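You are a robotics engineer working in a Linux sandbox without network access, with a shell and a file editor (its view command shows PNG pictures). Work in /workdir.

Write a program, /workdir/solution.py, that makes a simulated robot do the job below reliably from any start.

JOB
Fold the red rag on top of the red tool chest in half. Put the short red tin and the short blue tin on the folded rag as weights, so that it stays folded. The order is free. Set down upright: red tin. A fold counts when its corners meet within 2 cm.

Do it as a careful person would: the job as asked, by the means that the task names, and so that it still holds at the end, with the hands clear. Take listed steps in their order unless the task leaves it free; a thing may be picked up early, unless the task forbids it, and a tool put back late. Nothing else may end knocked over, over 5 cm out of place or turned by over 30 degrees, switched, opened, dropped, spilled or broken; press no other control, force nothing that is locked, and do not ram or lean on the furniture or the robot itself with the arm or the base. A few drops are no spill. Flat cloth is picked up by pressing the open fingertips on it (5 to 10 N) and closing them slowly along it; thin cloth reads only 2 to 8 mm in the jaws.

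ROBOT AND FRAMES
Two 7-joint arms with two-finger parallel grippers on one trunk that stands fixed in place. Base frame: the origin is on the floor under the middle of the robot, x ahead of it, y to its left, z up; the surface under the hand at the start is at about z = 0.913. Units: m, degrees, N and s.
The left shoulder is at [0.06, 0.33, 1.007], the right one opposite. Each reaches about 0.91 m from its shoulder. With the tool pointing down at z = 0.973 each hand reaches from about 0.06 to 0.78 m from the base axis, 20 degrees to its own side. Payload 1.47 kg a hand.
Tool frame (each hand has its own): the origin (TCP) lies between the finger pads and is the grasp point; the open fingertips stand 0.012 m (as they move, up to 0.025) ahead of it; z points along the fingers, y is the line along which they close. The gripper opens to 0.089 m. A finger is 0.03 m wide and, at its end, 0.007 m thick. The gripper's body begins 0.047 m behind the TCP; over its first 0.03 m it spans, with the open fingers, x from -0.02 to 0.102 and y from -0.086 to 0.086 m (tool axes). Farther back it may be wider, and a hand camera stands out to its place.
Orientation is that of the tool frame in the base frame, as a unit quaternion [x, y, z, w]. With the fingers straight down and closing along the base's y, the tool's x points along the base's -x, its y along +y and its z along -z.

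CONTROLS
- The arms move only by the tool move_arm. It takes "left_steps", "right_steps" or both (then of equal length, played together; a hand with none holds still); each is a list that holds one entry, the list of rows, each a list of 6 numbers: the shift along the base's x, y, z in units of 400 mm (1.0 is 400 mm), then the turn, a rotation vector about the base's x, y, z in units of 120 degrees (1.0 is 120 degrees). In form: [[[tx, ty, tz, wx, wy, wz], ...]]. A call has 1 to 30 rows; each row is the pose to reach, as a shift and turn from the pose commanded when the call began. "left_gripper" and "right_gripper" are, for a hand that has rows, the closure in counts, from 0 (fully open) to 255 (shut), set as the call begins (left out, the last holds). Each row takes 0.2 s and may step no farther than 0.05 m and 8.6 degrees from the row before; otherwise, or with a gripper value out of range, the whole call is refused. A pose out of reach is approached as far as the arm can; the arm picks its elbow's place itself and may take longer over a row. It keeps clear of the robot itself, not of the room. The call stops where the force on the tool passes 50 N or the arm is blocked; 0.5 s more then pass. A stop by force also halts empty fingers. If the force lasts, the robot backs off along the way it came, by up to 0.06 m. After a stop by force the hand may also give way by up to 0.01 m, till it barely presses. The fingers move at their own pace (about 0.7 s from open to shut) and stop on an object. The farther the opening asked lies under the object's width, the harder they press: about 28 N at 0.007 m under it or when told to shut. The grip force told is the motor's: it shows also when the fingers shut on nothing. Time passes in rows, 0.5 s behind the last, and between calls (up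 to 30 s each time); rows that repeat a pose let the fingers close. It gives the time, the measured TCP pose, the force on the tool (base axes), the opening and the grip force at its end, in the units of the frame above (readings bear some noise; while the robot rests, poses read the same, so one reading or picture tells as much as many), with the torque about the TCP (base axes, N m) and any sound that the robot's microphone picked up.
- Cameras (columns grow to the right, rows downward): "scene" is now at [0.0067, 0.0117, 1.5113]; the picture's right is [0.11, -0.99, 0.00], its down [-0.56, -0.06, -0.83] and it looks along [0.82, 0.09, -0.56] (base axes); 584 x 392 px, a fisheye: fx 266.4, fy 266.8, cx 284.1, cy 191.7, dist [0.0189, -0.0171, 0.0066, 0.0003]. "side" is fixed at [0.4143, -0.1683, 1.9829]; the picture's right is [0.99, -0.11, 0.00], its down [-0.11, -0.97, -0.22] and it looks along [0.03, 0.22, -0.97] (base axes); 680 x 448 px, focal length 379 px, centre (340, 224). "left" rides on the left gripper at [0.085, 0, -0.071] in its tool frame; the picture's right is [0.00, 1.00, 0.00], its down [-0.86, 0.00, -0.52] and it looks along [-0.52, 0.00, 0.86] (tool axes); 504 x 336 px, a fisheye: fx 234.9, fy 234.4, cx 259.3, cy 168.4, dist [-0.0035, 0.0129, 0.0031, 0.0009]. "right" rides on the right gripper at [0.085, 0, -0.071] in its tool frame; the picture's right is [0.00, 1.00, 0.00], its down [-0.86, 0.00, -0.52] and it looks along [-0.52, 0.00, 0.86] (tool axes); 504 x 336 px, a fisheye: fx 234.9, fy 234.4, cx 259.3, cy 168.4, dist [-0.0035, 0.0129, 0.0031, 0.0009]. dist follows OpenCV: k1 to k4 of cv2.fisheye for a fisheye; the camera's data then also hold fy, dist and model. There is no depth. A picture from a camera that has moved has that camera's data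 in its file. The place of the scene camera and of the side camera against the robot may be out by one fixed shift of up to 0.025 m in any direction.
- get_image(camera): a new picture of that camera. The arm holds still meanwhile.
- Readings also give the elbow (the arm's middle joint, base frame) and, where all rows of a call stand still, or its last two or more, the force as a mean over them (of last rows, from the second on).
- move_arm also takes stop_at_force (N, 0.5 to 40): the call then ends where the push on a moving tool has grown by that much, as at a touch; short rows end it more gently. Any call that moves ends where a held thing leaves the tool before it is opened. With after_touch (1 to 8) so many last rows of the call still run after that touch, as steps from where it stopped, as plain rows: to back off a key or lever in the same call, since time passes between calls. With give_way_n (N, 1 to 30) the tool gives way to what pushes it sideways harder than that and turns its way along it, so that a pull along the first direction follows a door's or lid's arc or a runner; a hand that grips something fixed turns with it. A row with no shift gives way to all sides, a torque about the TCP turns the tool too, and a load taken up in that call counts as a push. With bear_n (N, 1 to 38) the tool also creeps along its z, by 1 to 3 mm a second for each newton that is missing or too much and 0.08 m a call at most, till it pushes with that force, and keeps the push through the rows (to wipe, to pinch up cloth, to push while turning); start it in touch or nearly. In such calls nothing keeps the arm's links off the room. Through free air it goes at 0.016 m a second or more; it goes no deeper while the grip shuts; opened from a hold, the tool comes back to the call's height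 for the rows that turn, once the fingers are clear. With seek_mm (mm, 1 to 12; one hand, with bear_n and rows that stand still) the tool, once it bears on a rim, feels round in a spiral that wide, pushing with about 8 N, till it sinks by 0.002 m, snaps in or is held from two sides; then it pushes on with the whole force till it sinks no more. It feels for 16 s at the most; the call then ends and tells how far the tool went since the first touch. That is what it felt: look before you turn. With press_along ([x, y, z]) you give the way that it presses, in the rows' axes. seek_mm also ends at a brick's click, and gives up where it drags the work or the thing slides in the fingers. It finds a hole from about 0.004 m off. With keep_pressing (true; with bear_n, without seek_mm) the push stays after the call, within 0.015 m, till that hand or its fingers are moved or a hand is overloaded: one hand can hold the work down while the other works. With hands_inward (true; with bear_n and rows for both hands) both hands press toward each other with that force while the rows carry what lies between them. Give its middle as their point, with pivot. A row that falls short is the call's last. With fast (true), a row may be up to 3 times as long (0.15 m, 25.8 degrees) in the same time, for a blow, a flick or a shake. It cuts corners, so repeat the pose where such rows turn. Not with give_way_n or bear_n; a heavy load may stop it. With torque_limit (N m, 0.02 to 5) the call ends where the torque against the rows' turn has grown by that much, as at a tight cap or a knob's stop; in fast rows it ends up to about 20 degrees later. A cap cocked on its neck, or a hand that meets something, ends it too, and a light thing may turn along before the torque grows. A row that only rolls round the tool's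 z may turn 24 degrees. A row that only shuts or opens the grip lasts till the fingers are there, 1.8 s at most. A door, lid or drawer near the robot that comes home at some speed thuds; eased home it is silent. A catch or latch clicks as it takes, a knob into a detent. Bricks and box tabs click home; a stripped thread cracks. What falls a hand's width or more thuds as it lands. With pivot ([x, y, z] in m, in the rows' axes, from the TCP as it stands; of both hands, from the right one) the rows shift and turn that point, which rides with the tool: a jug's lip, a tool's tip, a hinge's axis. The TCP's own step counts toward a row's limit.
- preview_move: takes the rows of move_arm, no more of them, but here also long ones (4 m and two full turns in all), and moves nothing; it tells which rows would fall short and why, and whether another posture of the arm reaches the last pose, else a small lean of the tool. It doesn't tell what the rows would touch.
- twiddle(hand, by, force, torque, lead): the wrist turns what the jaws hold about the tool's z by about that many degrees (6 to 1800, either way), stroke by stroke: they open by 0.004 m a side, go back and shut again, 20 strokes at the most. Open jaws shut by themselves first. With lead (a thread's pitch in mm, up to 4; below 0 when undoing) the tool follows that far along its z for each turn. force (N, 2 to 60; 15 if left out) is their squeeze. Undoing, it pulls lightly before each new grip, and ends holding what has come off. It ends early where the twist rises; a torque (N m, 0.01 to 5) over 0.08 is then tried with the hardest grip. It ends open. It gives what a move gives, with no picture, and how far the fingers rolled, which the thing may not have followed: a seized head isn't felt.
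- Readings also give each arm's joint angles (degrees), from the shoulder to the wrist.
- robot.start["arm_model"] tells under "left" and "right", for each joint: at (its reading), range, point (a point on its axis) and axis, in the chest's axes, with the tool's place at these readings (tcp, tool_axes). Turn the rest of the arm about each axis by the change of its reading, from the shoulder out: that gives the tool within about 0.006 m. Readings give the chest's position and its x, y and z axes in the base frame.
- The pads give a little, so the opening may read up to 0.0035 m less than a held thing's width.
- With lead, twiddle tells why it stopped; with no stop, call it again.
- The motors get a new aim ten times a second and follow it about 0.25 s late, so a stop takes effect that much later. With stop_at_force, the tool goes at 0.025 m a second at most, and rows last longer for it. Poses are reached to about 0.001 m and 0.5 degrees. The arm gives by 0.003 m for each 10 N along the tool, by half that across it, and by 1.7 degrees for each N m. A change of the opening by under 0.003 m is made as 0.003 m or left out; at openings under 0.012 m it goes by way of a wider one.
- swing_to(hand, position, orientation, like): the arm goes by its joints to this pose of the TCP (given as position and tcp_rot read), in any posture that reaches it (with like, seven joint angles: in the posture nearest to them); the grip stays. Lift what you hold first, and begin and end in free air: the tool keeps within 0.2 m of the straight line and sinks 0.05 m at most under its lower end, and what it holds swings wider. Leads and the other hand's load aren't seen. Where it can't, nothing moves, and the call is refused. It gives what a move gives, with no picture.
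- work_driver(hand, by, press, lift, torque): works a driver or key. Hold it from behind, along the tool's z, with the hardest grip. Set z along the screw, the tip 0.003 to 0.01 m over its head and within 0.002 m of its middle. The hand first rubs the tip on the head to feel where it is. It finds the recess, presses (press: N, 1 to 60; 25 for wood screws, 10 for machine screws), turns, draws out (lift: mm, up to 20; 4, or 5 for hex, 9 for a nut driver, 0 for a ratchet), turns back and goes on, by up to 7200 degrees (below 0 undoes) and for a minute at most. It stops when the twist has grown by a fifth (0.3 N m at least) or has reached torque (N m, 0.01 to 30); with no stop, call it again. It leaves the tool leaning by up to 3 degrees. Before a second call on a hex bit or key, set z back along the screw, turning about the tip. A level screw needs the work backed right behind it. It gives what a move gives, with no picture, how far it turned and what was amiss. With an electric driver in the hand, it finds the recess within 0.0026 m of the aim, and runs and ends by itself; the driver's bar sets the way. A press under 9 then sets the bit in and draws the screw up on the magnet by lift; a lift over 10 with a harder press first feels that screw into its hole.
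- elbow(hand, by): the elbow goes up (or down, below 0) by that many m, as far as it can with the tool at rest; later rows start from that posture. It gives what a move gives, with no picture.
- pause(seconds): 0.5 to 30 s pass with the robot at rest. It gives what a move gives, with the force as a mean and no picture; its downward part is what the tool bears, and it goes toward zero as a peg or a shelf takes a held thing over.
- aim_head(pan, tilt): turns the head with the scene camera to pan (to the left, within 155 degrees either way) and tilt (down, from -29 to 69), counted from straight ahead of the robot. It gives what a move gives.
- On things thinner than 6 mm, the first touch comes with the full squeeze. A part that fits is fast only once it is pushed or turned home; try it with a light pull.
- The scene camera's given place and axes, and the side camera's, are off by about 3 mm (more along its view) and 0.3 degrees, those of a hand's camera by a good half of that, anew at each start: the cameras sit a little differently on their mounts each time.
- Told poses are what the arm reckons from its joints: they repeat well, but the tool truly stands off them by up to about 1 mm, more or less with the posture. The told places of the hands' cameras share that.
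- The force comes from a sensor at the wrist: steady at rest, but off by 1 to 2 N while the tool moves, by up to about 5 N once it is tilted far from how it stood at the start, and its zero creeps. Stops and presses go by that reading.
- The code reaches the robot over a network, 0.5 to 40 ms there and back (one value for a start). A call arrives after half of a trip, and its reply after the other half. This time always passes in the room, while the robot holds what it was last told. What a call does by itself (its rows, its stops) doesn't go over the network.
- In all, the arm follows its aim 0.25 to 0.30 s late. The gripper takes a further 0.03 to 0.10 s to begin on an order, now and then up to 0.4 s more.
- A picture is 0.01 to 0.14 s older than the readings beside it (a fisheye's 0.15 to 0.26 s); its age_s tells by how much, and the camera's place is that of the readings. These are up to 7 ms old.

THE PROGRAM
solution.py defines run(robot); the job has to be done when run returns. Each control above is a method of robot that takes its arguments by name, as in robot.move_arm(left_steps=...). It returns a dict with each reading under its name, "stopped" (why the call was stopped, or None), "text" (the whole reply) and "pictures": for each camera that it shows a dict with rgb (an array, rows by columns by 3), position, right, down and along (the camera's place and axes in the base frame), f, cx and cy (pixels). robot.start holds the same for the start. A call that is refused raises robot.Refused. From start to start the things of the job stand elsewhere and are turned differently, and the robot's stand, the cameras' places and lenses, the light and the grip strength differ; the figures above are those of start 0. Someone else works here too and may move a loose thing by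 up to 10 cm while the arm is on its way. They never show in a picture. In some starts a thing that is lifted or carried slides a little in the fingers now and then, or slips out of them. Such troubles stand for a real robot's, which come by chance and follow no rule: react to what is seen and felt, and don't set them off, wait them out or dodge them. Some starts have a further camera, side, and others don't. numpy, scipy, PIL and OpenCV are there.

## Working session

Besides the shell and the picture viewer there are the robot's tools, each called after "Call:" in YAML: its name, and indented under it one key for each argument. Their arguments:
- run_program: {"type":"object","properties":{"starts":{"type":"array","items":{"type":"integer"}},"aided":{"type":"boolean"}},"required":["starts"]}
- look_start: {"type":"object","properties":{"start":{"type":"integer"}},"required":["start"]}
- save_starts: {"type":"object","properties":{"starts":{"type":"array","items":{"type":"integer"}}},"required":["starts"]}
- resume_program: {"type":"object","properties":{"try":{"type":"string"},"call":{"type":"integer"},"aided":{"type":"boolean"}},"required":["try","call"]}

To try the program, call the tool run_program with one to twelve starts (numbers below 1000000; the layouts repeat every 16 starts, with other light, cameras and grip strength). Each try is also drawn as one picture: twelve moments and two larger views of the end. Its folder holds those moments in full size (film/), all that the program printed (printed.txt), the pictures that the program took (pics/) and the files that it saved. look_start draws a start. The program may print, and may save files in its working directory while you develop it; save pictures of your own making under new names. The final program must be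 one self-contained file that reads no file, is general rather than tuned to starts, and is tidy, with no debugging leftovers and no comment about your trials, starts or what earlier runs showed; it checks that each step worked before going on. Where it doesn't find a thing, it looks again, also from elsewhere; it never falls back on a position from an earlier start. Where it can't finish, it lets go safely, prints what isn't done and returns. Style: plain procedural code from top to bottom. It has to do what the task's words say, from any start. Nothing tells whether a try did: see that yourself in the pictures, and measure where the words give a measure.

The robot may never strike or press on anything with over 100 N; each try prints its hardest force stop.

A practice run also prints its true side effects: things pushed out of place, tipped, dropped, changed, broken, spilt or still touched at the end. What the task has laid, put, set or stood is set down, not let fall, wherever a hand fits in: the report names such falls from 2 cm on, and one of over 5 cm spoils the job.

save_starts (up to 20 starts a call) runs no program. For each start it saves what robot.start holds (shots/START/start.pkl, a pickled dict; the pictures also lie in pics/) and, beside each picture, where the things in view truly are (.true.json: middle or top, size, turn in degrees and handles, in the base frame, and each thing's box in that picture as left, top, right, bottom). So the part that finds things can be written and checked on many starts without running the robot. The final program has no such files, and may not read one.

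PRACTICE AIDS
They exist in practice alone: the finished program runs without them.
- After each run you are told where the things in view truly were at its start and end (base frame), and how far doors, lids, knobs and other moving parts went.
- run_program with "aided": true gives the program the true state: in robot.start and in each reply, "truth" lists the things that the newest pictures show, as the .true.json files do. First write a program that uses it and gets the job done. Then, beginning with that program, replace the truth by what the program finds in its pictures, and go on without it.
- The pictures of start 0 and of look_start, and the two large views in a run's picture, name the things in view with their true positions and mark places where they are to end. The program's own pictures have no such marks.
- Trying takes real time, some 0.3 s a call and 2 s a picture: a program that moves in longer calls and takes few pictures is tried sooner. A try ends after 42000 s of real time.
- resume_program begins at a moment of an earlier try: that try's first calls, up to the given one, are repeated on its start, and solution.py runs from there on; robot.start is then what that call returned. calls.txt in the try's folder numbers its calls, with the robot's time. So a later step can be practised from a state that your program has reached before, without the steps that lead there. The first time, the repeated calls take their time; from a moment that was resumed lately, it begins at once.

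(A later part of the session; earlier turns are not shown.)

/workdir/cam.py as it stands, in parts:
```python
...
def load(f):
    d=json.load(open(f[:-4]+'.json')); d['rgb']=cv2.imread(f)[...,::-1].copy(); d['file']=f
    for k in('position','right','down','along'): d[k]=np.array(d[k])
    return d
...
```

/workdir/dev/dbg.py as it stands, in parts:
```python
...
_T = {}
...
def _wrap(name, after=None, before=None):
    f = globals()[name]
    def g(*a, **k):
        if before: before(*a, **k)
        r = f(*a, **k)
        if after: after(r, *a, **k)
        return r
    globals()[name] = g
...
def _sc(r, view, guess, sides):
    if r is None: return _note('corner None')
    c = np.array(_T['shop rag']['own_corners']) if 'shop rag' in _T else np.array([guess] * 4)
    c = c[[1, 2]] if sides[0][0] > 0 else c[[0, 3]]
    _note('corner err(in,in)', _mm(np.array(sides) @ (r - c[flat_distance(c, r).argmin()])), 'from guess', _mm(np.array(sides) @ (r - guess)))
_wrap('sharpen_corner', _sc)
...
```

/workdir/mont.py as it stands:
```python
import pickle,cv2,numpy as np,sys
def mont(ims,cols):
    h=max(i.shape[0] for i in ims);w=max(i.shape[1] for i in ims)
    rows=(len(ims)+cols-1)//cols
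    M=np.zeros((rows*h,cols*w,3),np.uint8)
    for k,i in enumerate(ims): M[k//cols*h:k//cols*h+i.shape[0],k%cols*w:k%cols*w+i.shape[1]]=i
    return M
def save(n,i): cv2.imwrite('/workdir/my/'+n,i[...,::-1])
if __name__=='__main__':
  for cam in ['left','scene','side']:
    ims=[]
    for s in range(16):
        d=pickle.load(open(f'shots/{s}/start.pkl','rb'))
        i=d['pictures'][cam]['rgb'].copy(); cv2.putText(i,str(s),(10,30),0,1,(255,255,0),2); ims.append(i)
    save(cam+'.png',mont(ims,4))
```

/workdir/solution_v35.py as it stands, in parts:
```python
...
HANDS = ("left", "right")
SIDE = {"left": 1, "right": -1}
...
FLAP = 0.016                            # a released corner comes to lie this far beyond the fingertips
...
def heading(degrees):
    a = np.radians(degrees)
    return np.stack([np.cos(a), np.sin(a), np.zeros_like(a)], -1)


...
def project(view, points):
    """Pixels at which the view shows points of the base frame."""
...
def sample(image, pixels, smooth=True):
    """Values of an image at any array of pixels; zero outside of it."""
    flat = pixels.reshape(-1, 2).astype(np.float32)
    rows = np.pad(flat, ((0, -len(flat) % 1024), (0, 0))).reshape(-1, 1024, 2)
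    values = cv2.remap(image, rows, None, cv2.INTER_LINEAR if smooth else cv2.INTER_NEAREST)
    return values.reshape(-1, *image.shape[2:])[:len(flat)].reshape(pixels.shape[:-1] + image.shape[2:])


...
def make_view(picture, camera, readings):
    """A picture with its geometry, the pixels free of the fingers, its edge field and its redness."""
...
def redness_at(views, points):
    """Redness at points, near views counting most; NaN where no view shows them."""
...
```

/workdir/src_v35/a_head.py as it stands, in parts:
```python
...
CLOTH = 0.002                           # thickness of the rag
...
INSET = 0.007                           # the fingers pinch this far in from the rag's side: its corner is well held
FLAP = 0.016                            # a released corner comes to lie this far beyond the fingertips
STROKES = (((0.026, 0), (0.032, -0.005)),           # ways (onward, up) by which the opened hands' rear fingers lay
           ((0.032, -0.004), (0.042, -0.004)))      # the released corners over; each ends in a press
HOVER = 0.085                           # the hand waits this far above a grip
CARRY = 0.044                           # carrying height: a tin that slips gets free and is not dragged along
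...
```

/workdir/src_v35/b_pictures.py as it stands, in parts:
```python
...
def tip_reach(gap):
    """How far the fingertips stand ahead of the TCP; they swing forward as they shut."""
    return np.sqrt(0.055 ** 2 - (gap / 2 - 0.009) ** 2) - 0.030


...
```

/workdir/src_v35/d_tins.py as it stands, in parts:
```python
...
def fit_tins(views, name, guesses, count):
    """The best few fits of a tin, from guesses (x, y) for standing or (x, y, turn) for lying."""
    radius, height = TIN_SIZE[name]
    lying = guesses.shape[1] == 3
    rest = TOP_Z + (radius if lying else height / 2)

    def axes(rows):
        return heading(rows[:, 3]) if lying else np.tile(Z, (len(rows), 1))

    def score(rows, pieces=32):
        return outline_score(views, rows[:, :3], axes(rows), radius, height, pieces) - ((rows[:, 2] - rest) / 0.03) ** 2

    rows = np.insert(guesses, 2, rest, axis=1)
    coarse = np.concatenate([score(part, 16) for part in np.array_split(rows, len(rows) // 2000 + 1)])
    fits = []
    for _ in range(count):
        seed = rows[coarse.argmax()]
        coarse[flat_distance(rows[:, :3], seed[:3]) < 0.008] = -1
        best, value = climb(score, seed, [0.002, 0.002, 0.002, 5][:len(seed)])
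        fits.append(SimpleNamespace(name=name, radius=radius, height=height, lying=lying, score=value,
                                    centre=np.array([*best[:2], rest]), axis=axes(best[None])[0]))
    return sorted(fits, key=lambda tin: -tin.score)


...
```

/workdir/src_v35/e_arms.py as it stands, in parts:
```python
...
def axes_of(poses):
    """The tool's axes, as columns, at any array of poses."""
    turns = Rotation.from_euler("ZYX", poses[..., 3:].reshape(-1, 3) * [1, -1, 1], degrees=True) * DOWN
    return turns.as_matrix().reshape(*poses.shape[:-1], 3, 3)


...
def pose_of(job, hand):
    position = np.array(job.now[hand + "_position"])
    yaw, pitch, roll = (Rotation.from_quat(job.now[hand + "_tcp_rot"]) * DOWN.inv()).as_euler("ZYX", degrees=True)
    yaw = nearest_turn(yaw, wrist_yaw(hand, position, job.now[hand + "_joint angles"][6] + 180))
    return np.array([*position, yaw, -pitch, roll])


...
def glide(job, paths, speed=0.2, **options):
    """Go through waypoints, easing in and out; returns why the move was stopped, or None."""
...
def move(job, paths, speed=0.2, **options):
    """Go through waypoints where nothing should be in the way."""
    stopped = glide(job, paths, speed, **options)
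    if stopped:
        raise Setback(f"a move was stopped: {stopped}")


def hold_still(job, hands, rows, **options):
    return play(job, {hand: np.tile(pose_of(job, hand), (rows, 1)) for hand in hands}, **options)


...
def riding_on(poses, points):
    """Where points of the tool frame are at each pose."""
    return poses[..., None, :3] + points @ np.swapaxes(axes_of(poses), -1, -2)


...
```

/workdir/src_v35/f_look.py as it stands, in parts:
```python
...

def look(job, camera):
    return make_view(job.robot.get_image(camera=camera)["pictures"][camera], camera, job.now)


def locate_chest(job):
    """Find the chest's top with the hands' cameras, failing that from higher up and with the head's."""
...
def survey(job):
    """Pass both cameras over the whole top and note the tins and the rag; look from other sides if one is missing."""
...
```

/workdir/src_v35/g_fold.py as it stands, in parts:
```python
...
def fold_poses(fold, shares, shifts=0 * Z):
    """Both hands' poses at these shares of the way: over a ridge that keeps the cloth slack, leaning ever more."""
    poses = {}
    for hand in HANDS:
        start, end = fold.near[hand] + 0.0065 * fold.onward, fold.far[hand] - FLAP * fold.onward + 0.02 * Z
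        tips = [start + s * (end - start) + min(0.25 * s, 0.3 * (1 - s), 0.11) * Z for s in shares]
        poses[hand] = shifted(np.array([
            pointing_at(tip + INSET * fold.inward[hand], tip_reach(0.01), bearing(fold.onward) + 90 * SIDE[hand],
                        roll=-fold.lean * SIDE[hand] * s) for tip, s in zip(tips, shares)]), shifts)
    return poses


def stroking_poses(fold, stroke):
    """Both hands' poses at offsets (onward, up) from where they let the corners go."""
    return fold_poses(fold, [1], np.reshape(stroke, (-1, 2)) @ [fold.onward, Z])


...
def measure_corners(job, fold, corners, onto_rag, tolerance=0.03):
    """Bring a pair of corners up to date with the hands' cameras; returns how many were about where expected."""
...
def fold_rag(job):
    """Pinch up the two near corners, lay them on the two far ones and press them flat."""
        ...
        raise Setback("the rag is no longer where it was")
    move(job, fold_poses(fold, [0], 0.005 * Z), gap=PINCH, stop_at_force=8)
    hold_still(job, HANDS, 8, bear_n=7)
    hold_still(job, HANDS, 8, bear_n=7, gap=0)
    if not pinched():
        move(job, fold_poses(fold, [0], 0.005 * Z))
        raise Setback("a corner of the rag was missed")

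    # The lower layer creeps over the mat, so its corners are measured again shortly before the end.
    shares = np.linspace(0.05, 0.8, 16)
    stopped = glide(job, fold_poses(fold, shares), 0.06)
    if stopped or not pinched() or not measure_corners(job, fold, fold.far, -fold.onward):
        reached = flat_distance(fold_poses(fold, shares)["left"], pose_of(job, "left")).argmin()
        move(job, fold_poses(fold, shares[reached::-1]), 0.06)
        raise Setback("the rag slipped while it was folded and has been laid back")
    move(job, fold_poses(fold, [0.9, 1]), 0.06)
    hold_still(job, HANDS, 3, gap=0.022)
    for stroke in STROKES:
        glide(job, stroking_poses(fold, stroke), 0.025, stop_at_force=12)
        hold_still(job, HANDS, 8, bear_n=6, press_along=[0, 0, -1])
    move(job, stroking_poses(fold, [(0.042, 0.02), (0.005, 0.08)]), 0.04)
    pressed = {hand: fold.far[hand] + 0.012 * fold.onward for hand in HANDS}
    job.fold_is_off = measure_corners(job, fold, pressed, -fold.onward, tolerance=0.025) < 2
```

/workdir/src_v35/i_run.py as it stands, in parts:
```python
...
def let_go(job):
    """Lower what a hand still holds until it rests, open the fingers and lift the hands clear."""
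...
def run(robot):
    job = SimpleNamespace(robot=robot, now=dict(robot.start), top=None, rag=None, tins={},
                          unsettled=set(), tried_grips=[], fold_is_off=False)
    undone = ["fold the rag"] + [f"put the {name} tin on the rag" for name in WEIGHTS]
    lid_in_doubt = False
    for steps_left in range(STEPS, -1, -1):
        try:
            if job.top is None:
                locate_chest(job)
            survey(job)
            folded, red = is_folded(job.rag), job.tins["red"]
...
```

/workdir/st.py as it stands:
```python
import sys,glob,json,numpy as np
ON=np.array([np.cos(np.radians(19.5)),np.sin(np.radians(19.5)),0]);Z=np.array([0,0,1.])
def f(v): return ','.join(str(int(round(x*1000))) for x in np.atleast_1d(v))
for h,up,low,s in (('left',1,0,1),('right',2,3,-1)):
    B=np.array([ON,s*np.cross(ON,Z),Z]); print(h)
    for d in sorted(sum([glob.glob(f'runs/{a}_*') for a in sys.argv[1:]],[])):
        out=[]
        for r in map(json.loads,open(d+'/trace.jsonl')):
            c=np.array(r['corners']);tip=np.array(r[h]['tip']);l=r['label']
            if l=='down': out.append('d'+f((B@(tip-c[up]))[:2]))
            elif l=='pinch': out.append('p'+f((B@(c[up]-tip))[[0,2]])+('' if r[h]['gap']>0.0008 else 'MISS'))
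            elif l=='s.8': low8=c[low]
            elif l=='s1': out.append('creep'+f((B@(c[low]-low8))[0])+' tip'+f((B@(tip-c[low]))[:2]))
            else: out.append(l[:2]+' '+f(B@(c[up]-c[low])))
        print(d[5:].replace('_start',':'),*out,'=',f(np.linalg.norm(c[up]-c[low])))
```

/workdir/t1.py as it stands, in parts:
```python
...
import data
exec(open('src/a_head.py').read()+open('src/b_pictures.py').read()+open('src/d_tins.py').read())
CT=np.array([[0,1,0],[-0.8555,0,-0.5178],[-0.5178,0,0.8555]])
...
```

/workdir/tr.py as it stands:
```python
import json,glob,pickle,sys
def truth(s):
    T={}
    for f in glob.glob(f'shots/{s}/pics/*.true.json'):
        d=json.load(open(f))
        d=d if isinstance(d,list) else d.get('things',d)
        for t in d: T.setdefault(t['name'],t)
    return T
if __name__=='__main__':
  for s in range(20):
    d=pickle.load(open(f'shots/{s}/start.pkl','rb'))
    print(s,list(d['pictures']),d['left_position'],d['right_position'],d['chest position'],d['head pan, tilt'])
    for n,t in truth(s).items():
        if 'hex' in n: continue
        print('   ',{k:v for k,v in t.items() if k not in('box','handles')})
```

```bash
cd /workdir; cat cam.py | head -30; cat data.py | head -30; cat runs/041_start2002/pics/$(ls runs/041_start2002/pics | grep json | tail -1)
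```

```text
import numpy as np,cv2,json,glob,pickle
from mont import *
def load(f):
    d=json.load(open(f[:-4]+'.json')); d['rgb']=cv2.imread(f)[...,::-1].copy(); d['file']=f
    for k in('position','right','down','along'): d[k]=np.array(d[k])
    return d
def project(p,X):
    c=(X-p['position'])@np.array([p['right'],p['down'],p['along']]).T
    r=np.hypot(c[...,0],c[...,1])+1e-9; t=np.arctan2(r,c[...,2])
    if p.get('model')=='fisheye':
        k=p['dist'];t2=t*t; s=t*(1+t2*(k[0]+t2*(k[1]+t2*(k[2]+t2*k[3]))))/r
    else: s=1/c[...,2]
    return np.stack([p['cx']+p['f']*s*c[...,0],p['cy']+p.get('fy',p['f'])*s*c[...,1]],-1)
def ortho(p,z,o,u,v,a,b,res):
    A,B=np.meshgrid(np.arange(*a,res),np.arange(*b,res))
    X=np.array([o[0],o[1],z])+A[...,None]*np.r_[u[:2],0]+B[...,None]*np.r_[v[:2],0]
    q=project(p,X).astype(np.float32)
    return cv2.remap(p['rgb'],q[...,0],q[...,1],cv2.INTER_LINEAR)
from cam import *
import tr
STARTS=[0,1,2,3,4,5,7,9,10,13,14,15]
def views(s): return [load(f) for f in sorted(glob.glob(f'/workdir/runs/010_start{s}/pics/*.png')) if '/000_' not in f]
def start(s): return pickle.load(open(f'/workdir/shots/{s}/start.pkl','rb'))
def truth(s):
    T=tr.truth(s)
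    if s%16==4: T['wax tin']={'centre':[0.648,0.43,0.943],'size':[.048,.048,.06],'yaw':180,'tilt':0}
    return T
{"position": [0.6762, -0.0651, 1.1023], "right": [0.8859, 0.3104, 0.3446], "down": [0.1179, -0.8693, 0.4801], "along": [0.4486, -0.3848, -0.8067], "f": 234.9, "cx": 259.3, "cy": 168.4, "fy": 234.4, "dist": [-0.0035, 0.0129, 0.0031, 0.0009], "model": "fisheye", "age_s": 0.191}
```

```bash
cd /workdir && cat > t14.py <<'E'
import sys,glob,json,numpy as np,cam
import solution_v35 as S
from scipy.spatial.transform import Rotation
ON=S.heading(np.array(19.5));Z=S.Z
def view(f):
    p=cam.load(f); far={h+k:v for h in S.HANDS for k,v in (('_tcp_rot',[0,1,0,0]),('_position',[0,0,5]),('_finger_gap',0.05))}
    return S.make_view(p,'x',far)
def edge(v,low,inw,h,ins=(0.015,0.04)):
    a=np.arange(0.09,0.22,0.0005); b=np.arange(*ins,0.002)
    P=low*[1,1,0]+(S.TOP_Z+h)*Z-a[:,None,None]*ON+b[:,None]*inw
    r=S.redness_at([v],P)
    return np.median(0.09+0.0005*np.nansum(r>0.5,0)), np.isnan(r).all(1).mean()
for hand,up,lo,s in (('left',1,0,1),('right',2,3,-1)):
  inw=s*np.cross(ON,Z)
  for d in sorted(sum([glob.glob(f'runs/{a}_*') for a in sys.argv[1:]],[])):
    rows=list(map(json.loads,open(d+'/trace.jsonl'))); fs=sorted(glob.glob(f'{d}/pics/*_{hand}.png'))
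    k=max(i for i,r in enumerate(rows) if r['label']=='s.8'); rows=rows[k:]; fs=fs[-len(rows):]
    c=np.array(rows[-1]['corners']); dl=(c[up]-c[lo])@ON; out=[]
    for r,f in zip(rows,fs):
        if r['label'] in('s.8','s1','end'):
            e,n=edge(view(f),np.array(r['corners'])[lo],inw,0.008); out.append(f"{r['label']} {e*1000:.0f} res {(dl+2*e-0.302)*1000:.0f}")
    print(hand[0],d[5:],f'd {dl*1000:.0f} |',' | '.join(out))
E
python3 t14.py 039 040 041
```

```text
l 039_start2014 d -3 | s.8 156 res 7 | s1 154 res 2 | end 150 res -4
l 040_start1035 d 29 | s.8 140 res 8 | s1 132 res -10 | end 131 res -11
l 040_start2002 d 23 | s.8 140 res 1 | s1 128 res -24 | end 126 res -28
l 040_start2010 d 22 | s.8 140 res 0 | s1 129 res -22 | end 130 res -21
l 040_start2013 d 17 | s.8 148 res 11 | s1 138 res -10 | end 136 res -13
l 040_start2014 d 19 | s.8 150 res 18 | s1 142 res 1 | end 139 res -5
l 040_start2015 d 31 | s.8 139 res 7 | s1 130 res -10 | end 130 res -12
l 041_start1035 d 7 | s.8 153 res 11 | s1 141 res -13 | s1 141 res -13 | end 140 res -16
l 041_start2002 d 13 | s.8 145 res 1 | s1 139 res -11 | s1 138 res -13 | end 138 res -14
l 041_start2010 d 10 | s.8 145 res -2 | s1 138 res -16 | s1 139 res -14 | end 140 res -13
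l 041_start2013 d 4 | s.8 155 res 12 | s1 143 res -12 | s1 142 res -13 | end 142 res -13
l 041_start2014 d 4 | s.8 157 res 16 | s1 149 res 0 | s1 150 res 1 | end 146 res -5
l 041_start2015 d -2 | s.8 150 res -4 | s1 143 res -18 | s1 143 res -18 | end 142 res -21
r 039_start2014 d -1 | s.8 145 res -13 | s1 144 res -14 | end 144 res -16
r 040_start1035 d 25 | s.8 133 res -11 | s1 128 res -21 | end 127 res -23
r 040_start2002 d 30 | s.8 136 res -1 | s1 123 res -26 | end 122 res -28
r 040_start2010 d 29 | s.8 135 res -3 | s1 128 res -17 | end 126 res -20
r 040_start2013 d 27 | s.8 136 res -3 | s1 126 res -24 | end 126 res -24
r 040_start2014 d 26 | s.8 138 res 1 | s1 131 res -14 | end 130 res -15
r 040_start2015 d 24 | s.8 139 res 0 | s1 131 res -16 | end 130 res -18
r 041_start1035 d 10 | s.8 146 res -1 | s1 137 res -18 | s1 137 res -18 | end 136 res -19
r 041_start2002 d 20 | s.8 141 res 0 | s1 126 res -29 | s1 127 res -28 | end 126 res -29
r 041_start2010 d 18 | s.8 141 res -2 | s1 132 res -19 | s1 132 res -19 | end 130 res -23
r 041_start2013 d 8 | s.8 144 res -6 | s1 136 res -22 | s1 136 res -22 | end 136 res -23
r 041_start2014 d 3 | s.8 146 res -7 | s1 140 res -18 | s1 140 res -18 | end 142 res -16
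r 041_start2015 d 8 | s.8 150 res 5 | s1 140 res -13 | s1 140 res -14 | end 140 res -15
```

```bash
cd /workdir
cat > t15.py <<'E'
import sys,glob,re,numpy as np,cam
import solution_v35 as S
from solution_v35 import *
def view(f):
    p=cam.load(f); far={h+k:v for h in S.HANDS for k,v in (('_tcp_rot',[0,1,0,0]),('_position',[0,0,5]),('_finger_gap',0.05))}
    a=np.radians(31.1); p.update(position=np.array([0.085,0,-0.071]),right=Y,down=np.array([-np.cos(a),0,-np.sin(a)]),along=np.array([-np.sin(a),0,np.cos(a)]))
    return S.make_view(p,'x',far)
def off(view):
    step = 0.00025
    points = np.arange(-0.025, 0.02, 0.0005)[:, None, None] * Z + np.arange(-280, 281)[:, None] * step * Y
    slope = ndimage.gaussian_filter(np.log(sample(view.rgb, project(view, points)).sum(-1) + 30), 2, order=(0, 1))
    slope = np.tanh(slope / 0.03)
    shifts = np.arange(-56, 57)
    match = np.array([-(slope * np.roll(slope[:, ::-1], shift, 1)).sum() for shift in shifts])
    return shifts[match.argmax()] * step / 2, match.max()/ (slope**2).sum()
for d in sorted(sum([glob.glob(f'runs/{a}_*') for a in sys.argv[1:]],[])):
    e=[int(m) for m in re.findall(r'corner err\(in,in\) \[(-?\d+)',open(d+'/debug.txt').read())][:2]
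    print(d[5:],end=' ')
    for k,h in enumerate(HANDS):
        r=np.array([off(view(f)) for f in sorted(glob.glob(f'{d}/pics/*_{h}.png'))[:7]])
        print(h[0],e[k:k+1],np.round(r[:,0]*1000*SIDE[h],1),round(r[:,1].min(),2),end=' ')
    print()
E
python3 t15.py 041 019
```

```text
019_start208 l [2] [-1.6 -1.6 -1.6 -1.6 -1.6 -1.6 -1.4] 0.4 r [0] [-1.2 -1.2 -1.2 -1.2 -1.2 -1.2 -1.1] 0.34 
019_start210 l [2] [-0.8 -0.8 -0.8 -0.8 -0.8 -0.8 -0.6] 0.36 r [1] [-1.  -1.  -1.  -1.  -1.  -1.  -0.9] 0.35 
019_start211 l [2] [-1.2 -1.4 -1.4 -1.4 -1.4 -1.4 -1.4] 0.39 r [-1] [1.4 1.4 1.2 1.4 1.4 1.4 1.2] 0.31 
019_start213 l [1] [0.2 0.2 0.2 0.2 0.2 0.2 0.2] 0.3 r [0] [-0.2 -0.2 -0.2 -0.2 -0.2 -0.2 -0.2] 0.3 
019_start214 l [0] [1.  1.  1.  1.  0.9 1.  0.8] 0.25 r [1] [-0.8 -0.8 -0.9 -0.8 -0.8 -0.8 -0.6] 0.21 
019_start215 l [0] [ 0.   0.   0.  -0.1 -0.1  0.   0. ] 0.36 r [-3] [1.1 1.1 1.1 1.1 1.1 1.1 1.1] 0.25 
019_start216 l [-1] [1.2 1.2 1.2 1.2 1.2 1.2 1.2] 0.31 r [-1] [0.6 0.5 0.5 0.5 0.5 0.5 0.6] 0.3 
019_start218 l [0] [1.2 1.2 1.2 1.2 1.1 1.2 1.1] 0.33 r [0] [-0.  -0.  -0.1 -0.  -0.  -0.1 -0. ] 0.32 
019_start219 l [2] [-0.2 -0.2 -0.2 -0.2 -0.2 -0.2 -0.1] 0.16 r [0] [0.9 0.9 0.9 0.9 0.9 0.9 0.9] 0.36 
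019_start220 l [0] [0.  0.  0.1 0.  0.  0.  0. ] 0.32 r [-1] [1.1 1.1 1.1 1.1 1.1 1.1 1.1] 0.31 
019_start223 l [1] [0.9 0.9 0.9 0.9 0.9 0.9 0.8] 0.39 r [2] [-2.  -2.  -2.1 -2.  -2.  -2.  -1.9] 0.32 
041_start1035 l [3] [-1.2 -1.2 -1.2 -1.2 -1.2 -1.2 -1.4] 0.2 r [3] [-2.  -2.1 -1.9 -2.  -2.  -2.1 -1.9] 0.28 
041_start2002 l [4] [-2.1 -2.  -2.  -2.  -2.1 -2.  -1.9] 0.34 r [3] [-2.4 -2.4 -2.4 -2.4 -2.4 -2.4 -2.3] 0.34 
041_start2010 l [3] [-2.  -2.  -2.  -2.  -2.  -2.  -1.9] 0.4 r [2] [-2.1 -2.  -2.1 -2.  -2.  -2.  -1.9] 0.23 
041_start2013 l [2] [-0.8 -0.8 -0.8 -0.8 -0.8 -0.6 -0.6] 0.39 r [2] [-1.5 -1.5 -1.5 -1.5 -1.5 -1.5 -1.4] 0.28 
041_start2014 l [0] [0.8 0.8 0.8 0.8 0.8 0.8 0.9] 0.34 r [-2] [1. 1. 1. 1. 1. 1. 1.] 0.31 
041_start2015 l [3] [-1.6 -1.6 -1.6 -1.6 -1.6 -1.6 -1.5] 0.42 r [0] [-0.  -0.  -0.  -0.  -0.  -0.   0.1] 0.39 
```

```bash
cd /workdir && python3 - <<'E'
import re
def sub(f,a,b):
    s=open('src/'+f).read(); assert s.count(a)==1,(f,a,s.count(a)); open('src/'+f,'w').write(s.replace(a,b))
sub('a_head.py','''FLAP = 0.016                            # a released corner comes to lie this far beyond the fingertips
STROKES = (((0.026, 0), (0.032, -0.005)),           # ways (onward, up) by which the opened hands' rear fingers lay
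           ((0.032, -0.004), (0.042, -0.004)))      # the released corners over; each ends in a press
''','''FLAP = 0.024                            # a released corner comes to lie this far beyond the fingertips
STROKE = ((0.026, 0), (0.032, -0.005), (0.044, -0.005))     # way (onward, up) of the finger that lays it over
''')
sub('f_look.py','''def look(job, camera):
    return make_view(job.robot.get_image(camera=camera)["pictures"][camera], camera, job.now)
''','''def camera_offset(view, pose):
    """How far along the fingers' line a hand's camera shows things off their place, from the fingers' symmetry."""
    step = 0.00025
    lattice = np.arange(-0.025, 0.02, 2 * step)[:, None, None] * Z + np.arange(-280, 281)[:, None] * step * Y
    brightness = np.log(sample(view.rgb, project(view, riding_on(pose, lattice))).sum(-1) + 30)
    slope = np.tanh(ndimage.gaussian_filter(brightness, 2, order=(0, 1)) / 0.03)
    return step / 2 * min(range(-56, 57), key=lambda shift: (slope * np.roll(slope[:, ::-1], shift, 1)).sum())


def look(job, camera):
    view = make_view(job.robot.get_image(camera=camera)["pictures"][camera], camera, job.now)
    if camera in HANDS and camera not in job.camera_offsets:
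        job.camera_offsets[camera] = camera_offset(view, pose_of(job, camera))
    view.position = view.position - job.camera_offsets.get(camera, 0) * view.axes[0]
    return view
''')
sub('i_run.py','top=None, rag=None, tins={},\n','camera_offsets={}, top=None, rag=None, tins={},\n')
s=open('src/g_fold.py').read().replace('STROKES','STROKE'); open('src/g_fold.py','w').write(s)
sub('g_fold.py','''"""Both hands' poses at these shares of the way: over a ridge that keeps the cloth slack, leaning ever more."""''',
 '''"""Both hands' poses at these shares of the way: the cloth is slack until they come down, leaning ever more."""''')
sub('g_fold.py','0.0065 * fold.onward','0.005 * fold.onward')
sub('g_fold.py','min(0.25 * s, 0.3 * (1 - s), 0.11)','min(0.25 * s, 0.37 * (1 - s), 0.07)')
sub('g_fold.py','''so its corners are measured again shortly before the end.
    shares = np.linspace(0.05, 0.8, 16)''','''so its corners are measured again before the hands come down.
    shares = np.linspace(0.05, 0.7, 14)''')
sub('g_fold.py','''    move(job, fold_poses(fold, [0.9, 1]), 0.06)
    hold_still(job, HANDS, 3, gap=0.022)
    for stroke in STROKE:
        glide(job, stroking_poses(fold, stroke), 0.025, stop_at_force=12)
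        hold_still(job, HANDS, 8, bear_n=6, press_along=[0, 0, -1])
    move(job, stroking_poses(fold, [(0.042, 0.02), (0.005, 0.08)]), 0.04)
    pressed = {hand: fold.far[hand] + 0.012 * fold.onward for hand in HANDS}
    job.fold_is_off = measure_corners(job, fold, pressed, -fold.onward, tolerance=0.025) < 2
''','''    move(job, fold_poses(fold, [0.8, 0.9, 1]), 0.06)
    hold_still(job, HANDS, 3, gap=0.022)
    glide(job, stroking_poses(fold, STROKE), 0.025, stop_at_force=12)
    hold_still(job, HANDS, 8, bear_n=4, press_along=[0, 0, -1])
    move(job, stroking_poses(fold, [(STROKE[-1][0], 0.02), (0.012, 0.08)]), 0.04)
    job.fold_is_off = measure_corners(job, fold, fold.far, -fold.onward, tolerance=0.02) < 2
''')
E
cat > dev/e14.py <<'E'

import json as _json
_LABELS = []
def _st(r, job, rows, **k):
    label = _LABELS.pop(0) if _LABELS else None
    if not label: return
    for h in HANDS: job.robot.get_image(camera=h)
    c = np.array(_T['shop rag']['own_corners'])
    row = dict(label=label, corners=c.tolist())
    for h in HANDS:
        p = pose_of(job, h); g = job.now[h + '_finger_gap']
        row[h] = dict(tip=(p[:3] + axes_of(p)[:, 2] * tip_reach(g)).tolist(), gap=g, roll=p[5], force=job.now[h + '_force'])
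    with open('trace.jsonl', 'a') as f: print(_json.dumps(row), file=f)
_wrap('play', _st)
def _arm(r, job, fold, corners, *a, **k):
    if corners is fold.near: _LABELS[:] = [None, 'down', 'pinch', 's.8', 's1', 'open', 'stroke', 'press', 'end']
_wrap('measure_corners', _arm)
def _run(robot):
    job = SimpleNamespace(robot=robot, now=dict(robot.start), top=None, tins={}, camera_offsets={}, fold_is_off=False)
    locate_chest(job)
    for _ in range(3):
        survey(job)
        try:
            fold_rag(job); break
        except Setback as e:
            print(e); _LABELS.clear(); let_go(job)
    print(job.fold_is_off)
E
./mk.sh dbg.py e14.py; python3 -c "import solution"
```

```text
(no output)
```

Call:
run_program:
  starts: [2002,2010]
  aided: true

```text
start 2002: the program ran to its end; ended at 57 s after 49 calls; force stops 0; side effects: none; picture: runs/042_start2002/film.png
truly, at the start (base frame, m): shop rag middle [0.569, -0.051, 0.914], its own corners [[0.665, 0.149, 0.914], [0.38, 0.048, 0.914], [0.476, -0.241, 0.914], [0.761, -0.14, 0.914]], 100% lying open; mechanic's chest top top [0.57, 0.1, 0.913], turned -90.0 degrees; paste tin middle [0.526, 0.225, 0.948], turned 21.0 degrees; tips tin middle [0.671, 0.225, 0.938], turned 174.0 degrees; mechanic chest wrenches drawer middle [0.496, 0.1, 0.836], slid to 0.0 (shut 0.0, open 0.344); wax tin middle [0.602, 0.38, 0.943], turned 180.0 degrees
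truly, at the end (base frame, m): shop rag middle [0.644, -0.025, 0.916], its own corners [[0.669, 0.147, 0.914], [0.666, 0.143, 0.924], [0.754, -0.144, 0.923], [0.75, -0.146, 0.914]], 52% lying open; mechanic's chest top top [0.57, 0.1, 0.913], turned -90.0 degrees; paste tin middle [0.526, 0.225, 0.948], turned 21.0 degrees; tips tin middle [0.671, 0.225, 0.938], turned 174.0 degrees; mechanic chest wrenches drawer middle [0.496, 0.1, 0.836], slid to 0.0 (shut 0.0, open 0.344); wax tin middle [0.602, 0.38, 0.943], turned 180.0 degrees; mechanic chest sockets drawer middle [0.496, 0.1, 0.761], slid to 0.0 (shut 0.0, open 0.344); mechanic chest drills drawer middle [0.496, 0.1, 0.686], slid to 0.0 (shut 0.0, open 0.344); tee hex key middle [0.76, -0.19, 1.395], turned -90.0 degrees; tee hex key middle [0.76, -0.025, 1.398], turned -90.0 degrees; tee hex key middle [0.76, 0.14, 1.401], turned -90.0 degrees
truly, parts that move: mechanic chest wrenches drawer slides from 0 (shut) to 344 (open) mm: 0 at the start, 0 to 0 on the way, 0 at the end; tip twelve drawer slides from 0 (shut) to 144 (open) mm: 0 at the start, 0 to 0 on the way, 0 at the end; tip twenty drawer slides from 0 (shut) to 144 (open) mm: 0 at the start, 0 to 0 on the way, 0 at the end; tip five drawer slides from 0 (shut) to 144 (open) mm: 0 at the start, 0 to 0 on the way, 0 at the end; mechanic chest sockets drawer slides from 0 (shut) to 344 (open) mm: 0 at the start, 0 to 0 on the way, 0 at the end; mechanic chest drills drawer slides from 0 (shut) to 344 (open) mm: 0 at the start, 0 to 0 on the way, 0 at the end; mechanic chest files drawer slides from 0 (shut) to 344 (open) mm: 0 at the start, 0 to 0 on the way, 0 at the end; mechanic chest clamps drawer slides from 0 (shut) to 344 (open) mm: 0 at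 the start, 0 to 0 on the way, 0 at the end
False

start 2010: the program ran to its end; ended at 58 s after 49 calls; force stops 0; side effects: none; picture: runs/042_start2010/film.png
truly, at the start (base frame, m): shop rag middle [0.519, -0.001, 0.914], its own corners [[0.615, 0.199, 0.914], [0.33, 0.098, 0.914], [0.426, -0.191, 0.914], [0.711, -0.09, 0.914]], 100% lying open; mechanic's chest top top [0.52, 0.15, 0.913], turned -90.0 degrees; paste tin middle [0.345, 0.391, 0.948], turned 58.0 degrees; tips tin middle [0.671, 0.272, 0.938], turned 41.0 degrees; wax tin middle [0.48, 0.397, 0.943], turned 180.0 degrees; mechanic chest wrenches drawer middle [0.446, 0.15, 0.836], slid to 0.0 (shut 0.0, open 0.344); tee hex key middle [0.71, 0.025, 1.398], turned -90.0 degrees; tee hex key middle [0.71, -0.14, 1.395], turned -90.0 degrees; mechanic chest sockets drawer middle [0.446, 0.15, 0.761], slid to 0.0 (shut 0.0, open 0.344)
truly, at the end (base frame, m): shop rag middle [0.589, 0.024, 0.916], its own corners [[0.614, 0.197, 0.914], [0.597, 0.188, 0.927], [0.699, -0.095, 0.925], [0.7, -0.094, 0.914]], 52% lying open; mechanic's chest top top [0.52, 0.15, 0.913], turned -90.0 degrees; paste tin middle [0.345, 0.391, 0.948], turned 58.0 degrees; tips tin middle [0.671, 0.272, 0.938], turned 41.0 degrees; mechanic chest wrenches drawer middle [0.446, 0.15, 0.836], slid to 0.0 (shut 0.0, open 0.344); wax tin middle [0.48, 0.397, 0.943], turned 180.0 degrees; mechanic chest sockets drawer middle [0.446, 0.15, 0.761], slid to 0.0 (shut 0.0, open 0.344); mechanic chest drills drawer middle [0.446, 0.15, 0.686], slid to 0.0 (shut 0.0, open 0.344); tee hex key middle [0.71, -0.14, 1.395], turned -90.0 degrees; tee hex key middle [0.71, 0.025, 1.398], turned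 -90.0 degrees; tee hex key middle [0.71, 0.19, 1.401], turned -90.0 degrees; mechanic chest files drawer middle [0.446, 0.15, 0.611], slid to 0.0 (shut 0.0, open 0.344)
truly, parts that move: mechanic chest wrenches drawer slides from 0 (shut) to 344 (open) mm: 0 at the start, 0 to 0 on the way, 0 at the end; mechanic chest sockets drawer slides from 0 (shut) to 344 (open) mm: 0 at the start, 0 to 0 on the way, 0 at the end; tip twelve drawer slides from 0 (shut) to 144 (open) mm: 0 at the start, 0 to 0 on the way, 0 at the end; tip five drawer slides from 0 (shut) to 144 (open) mm: 0 at the start, 0 to 0 on the way, 0 at the end; shroud twelve drawer slides from 0 (shut) to 144 (open) mm: 0 at the start, 0 to 0 on the way, 0 at the end; mechanic chest drills drawer slides from 0 (shut) to 344 (open) mm: 0 at the start, 0 to 0 on the way, 0 at the end; mechanic chest files drawer slides from 0 (shut) to 344 (open) mm: 0 at the start, 0 to 0 on the way, 0 at the end; mechanic chest clamps drawer slides from 0 (shut) to 344 (open) mm: 0 at the start, 0 to 0 on the way, 0 at the end
False
```

```bash
cd /workdir && python3 st.py 042; for d in runs/042_*; do grep corner $d/debug.txt | sed 's/corner err(in,in)//; s/from guess/g/' | tr '\n' ';'; echo; done
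```

```text
left
042:2002 d7,7 p0,-1 creep6 tip-30,8 op -12,4,13 st -2,3,9 pr -1,4,1 en -4,3,10 = 11
042:2010 d6,7 p-1,0 creep1 tip-28,8 op -18,3,13 st -18,3,13 pr -18,3,14 en -19,3,13 = 23
right
042:2002 d6,9 p-1,0 creep-1 tip-25,8 op -24,13,21 st 2,0,9 pr 9,0,-1 en 4,1,9 = 10
042:2010 d5,5 p-1,-1 creep-1 tip-24,4 op -6,0,11 st -3,0,11 pr 3,0,5 en -1,-1,11 = 11
19  [1, 1] g [-2, -1];20  [0, 2] g [-1, -1];31  [-1, 0] g [0, 1];32  [2, 1] g [7, -4];48  [-1, 1] g [-6, 0];49  [-7, -1] g [-7, -2];
19  [0, 1] g [-4, -1];20  [0, -2] g [-4, -2];31  [3, 0] g [5, 1];32  [0, -3] g [8, -3];48  [1, 1] g [-4, 1];49  [-1, -5] g [0, -2];
```

```bash
cd /workdir && python3 - <<'E'
import cv2,numpy as np,glob
from mont import *
L=sorted(glob.glob('runs/042_start2002/pics/*_left.png'))[-8:]
R=sorted(glob.glob('runs/042_start2010/pics/*_left.png'))[-8:]
ims=[]
for k in (1,2,3,7):
    ims+=[cv2.imread(L[k])[:300,:,::-1],cv2.imread(R[k])[:300,:,::-1]]
save('c042.png',mont(ims,2))
E
```

```text
(no output)
```

View /workdir/my/c042.png

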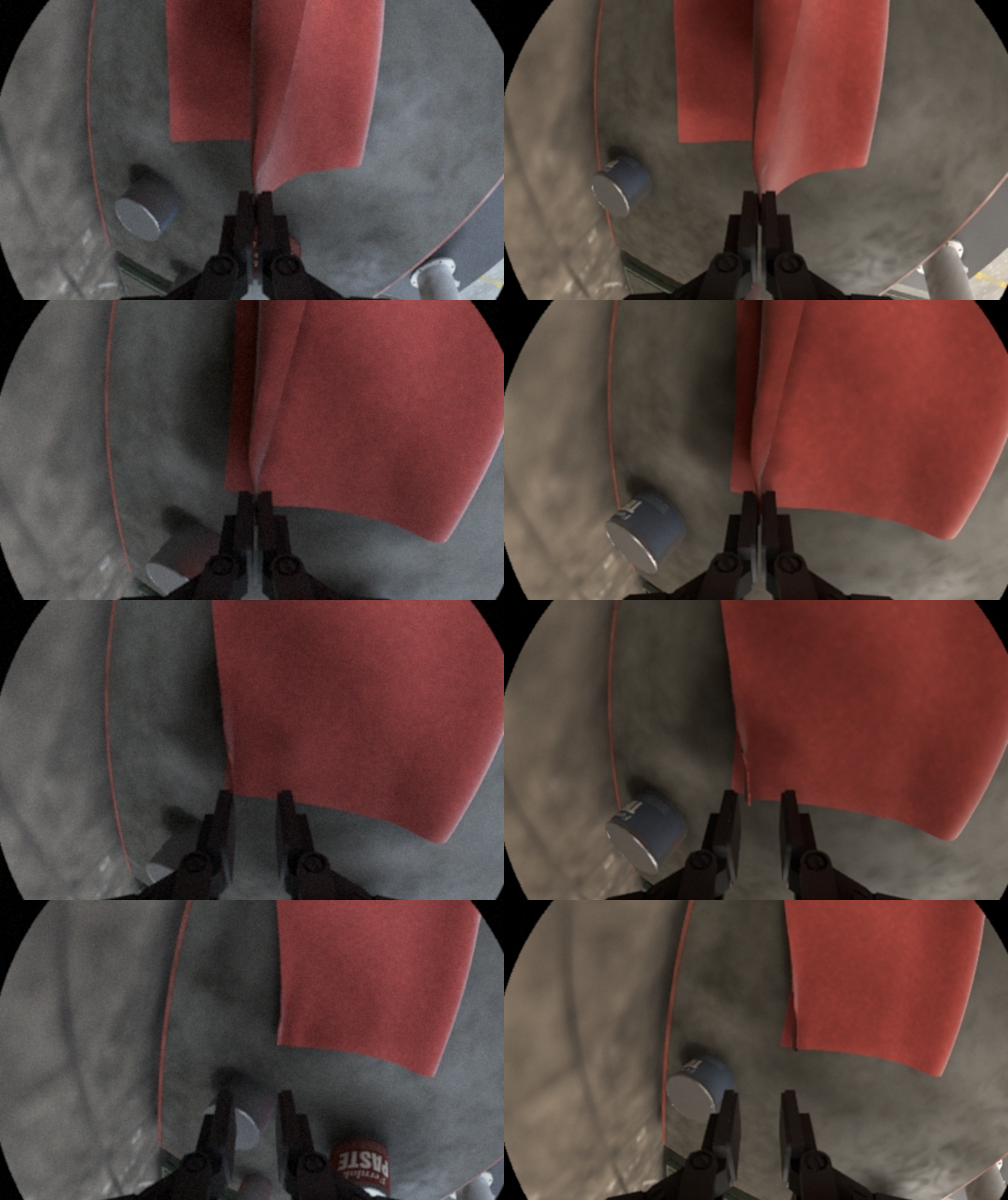

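```bash
cd /workdir && cat > ed.py <<'E'
def sub(f,a,b):
    s=open('/workdir/src/'+f).read(); assert s.count(a)==1,(f,a,s.count(a)); open('/workdir/src/'+f,'w').write(s.replace(a,b))
E
python3 - <<'E'
from ed import sub
sub('a_head.py','''STROKE = ((0.026, 0), (0.032, -0.005), (0.044, -0.005))     # way (onward, up) of the finger that lays it over
''','''RELEASE = 0.022                         # opening with which the corners are let go
STROKE = ((0.008, 0.006), (0.044, 0.006))       # way (onward, height) of the rear fingers as they lay them over
''')
sub('g_fold.py','''    """Both hands' poses at offsets (onward, up) from where they let the corners go."""
    return fold_poses(fold, [1], np.reshape(stroke, (-1, 2)) @ [fold.onward, Z])
''','''    """Both hands' poses this far on from where they let the corners go, with their rear fingers at these heights."""
    rear_height = CLOTH + 0.02 - (RELEASE / 2 + 0.007) * np.sin(np.radians(fold.lean))
    return fold_poses(fold, [1], np.array(stroke) @ [fold.onward, Z] - rear_height * Z)
''')
sub('g_fold.py','gap=0.022','gap=RELEASE')
sub('g_fold.py','[(STROKE[-1][0], 0.02), (0.012, 0.08)]','[(STROKE[-1][0], 0.035), (0.012, 0.095)]')
E
sed -i "s/+' tip'+f((B@(tip-c\[low\]))\[:2\]))/+' tip'+f((B@(tip-c[low]))[:2])+f\" ln{abs(r[h]['roll']):.0f}\")/" st.py
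./mk.sh dbg.py e14.py; python3 -c "import solution"
```

```text
(no output)
```

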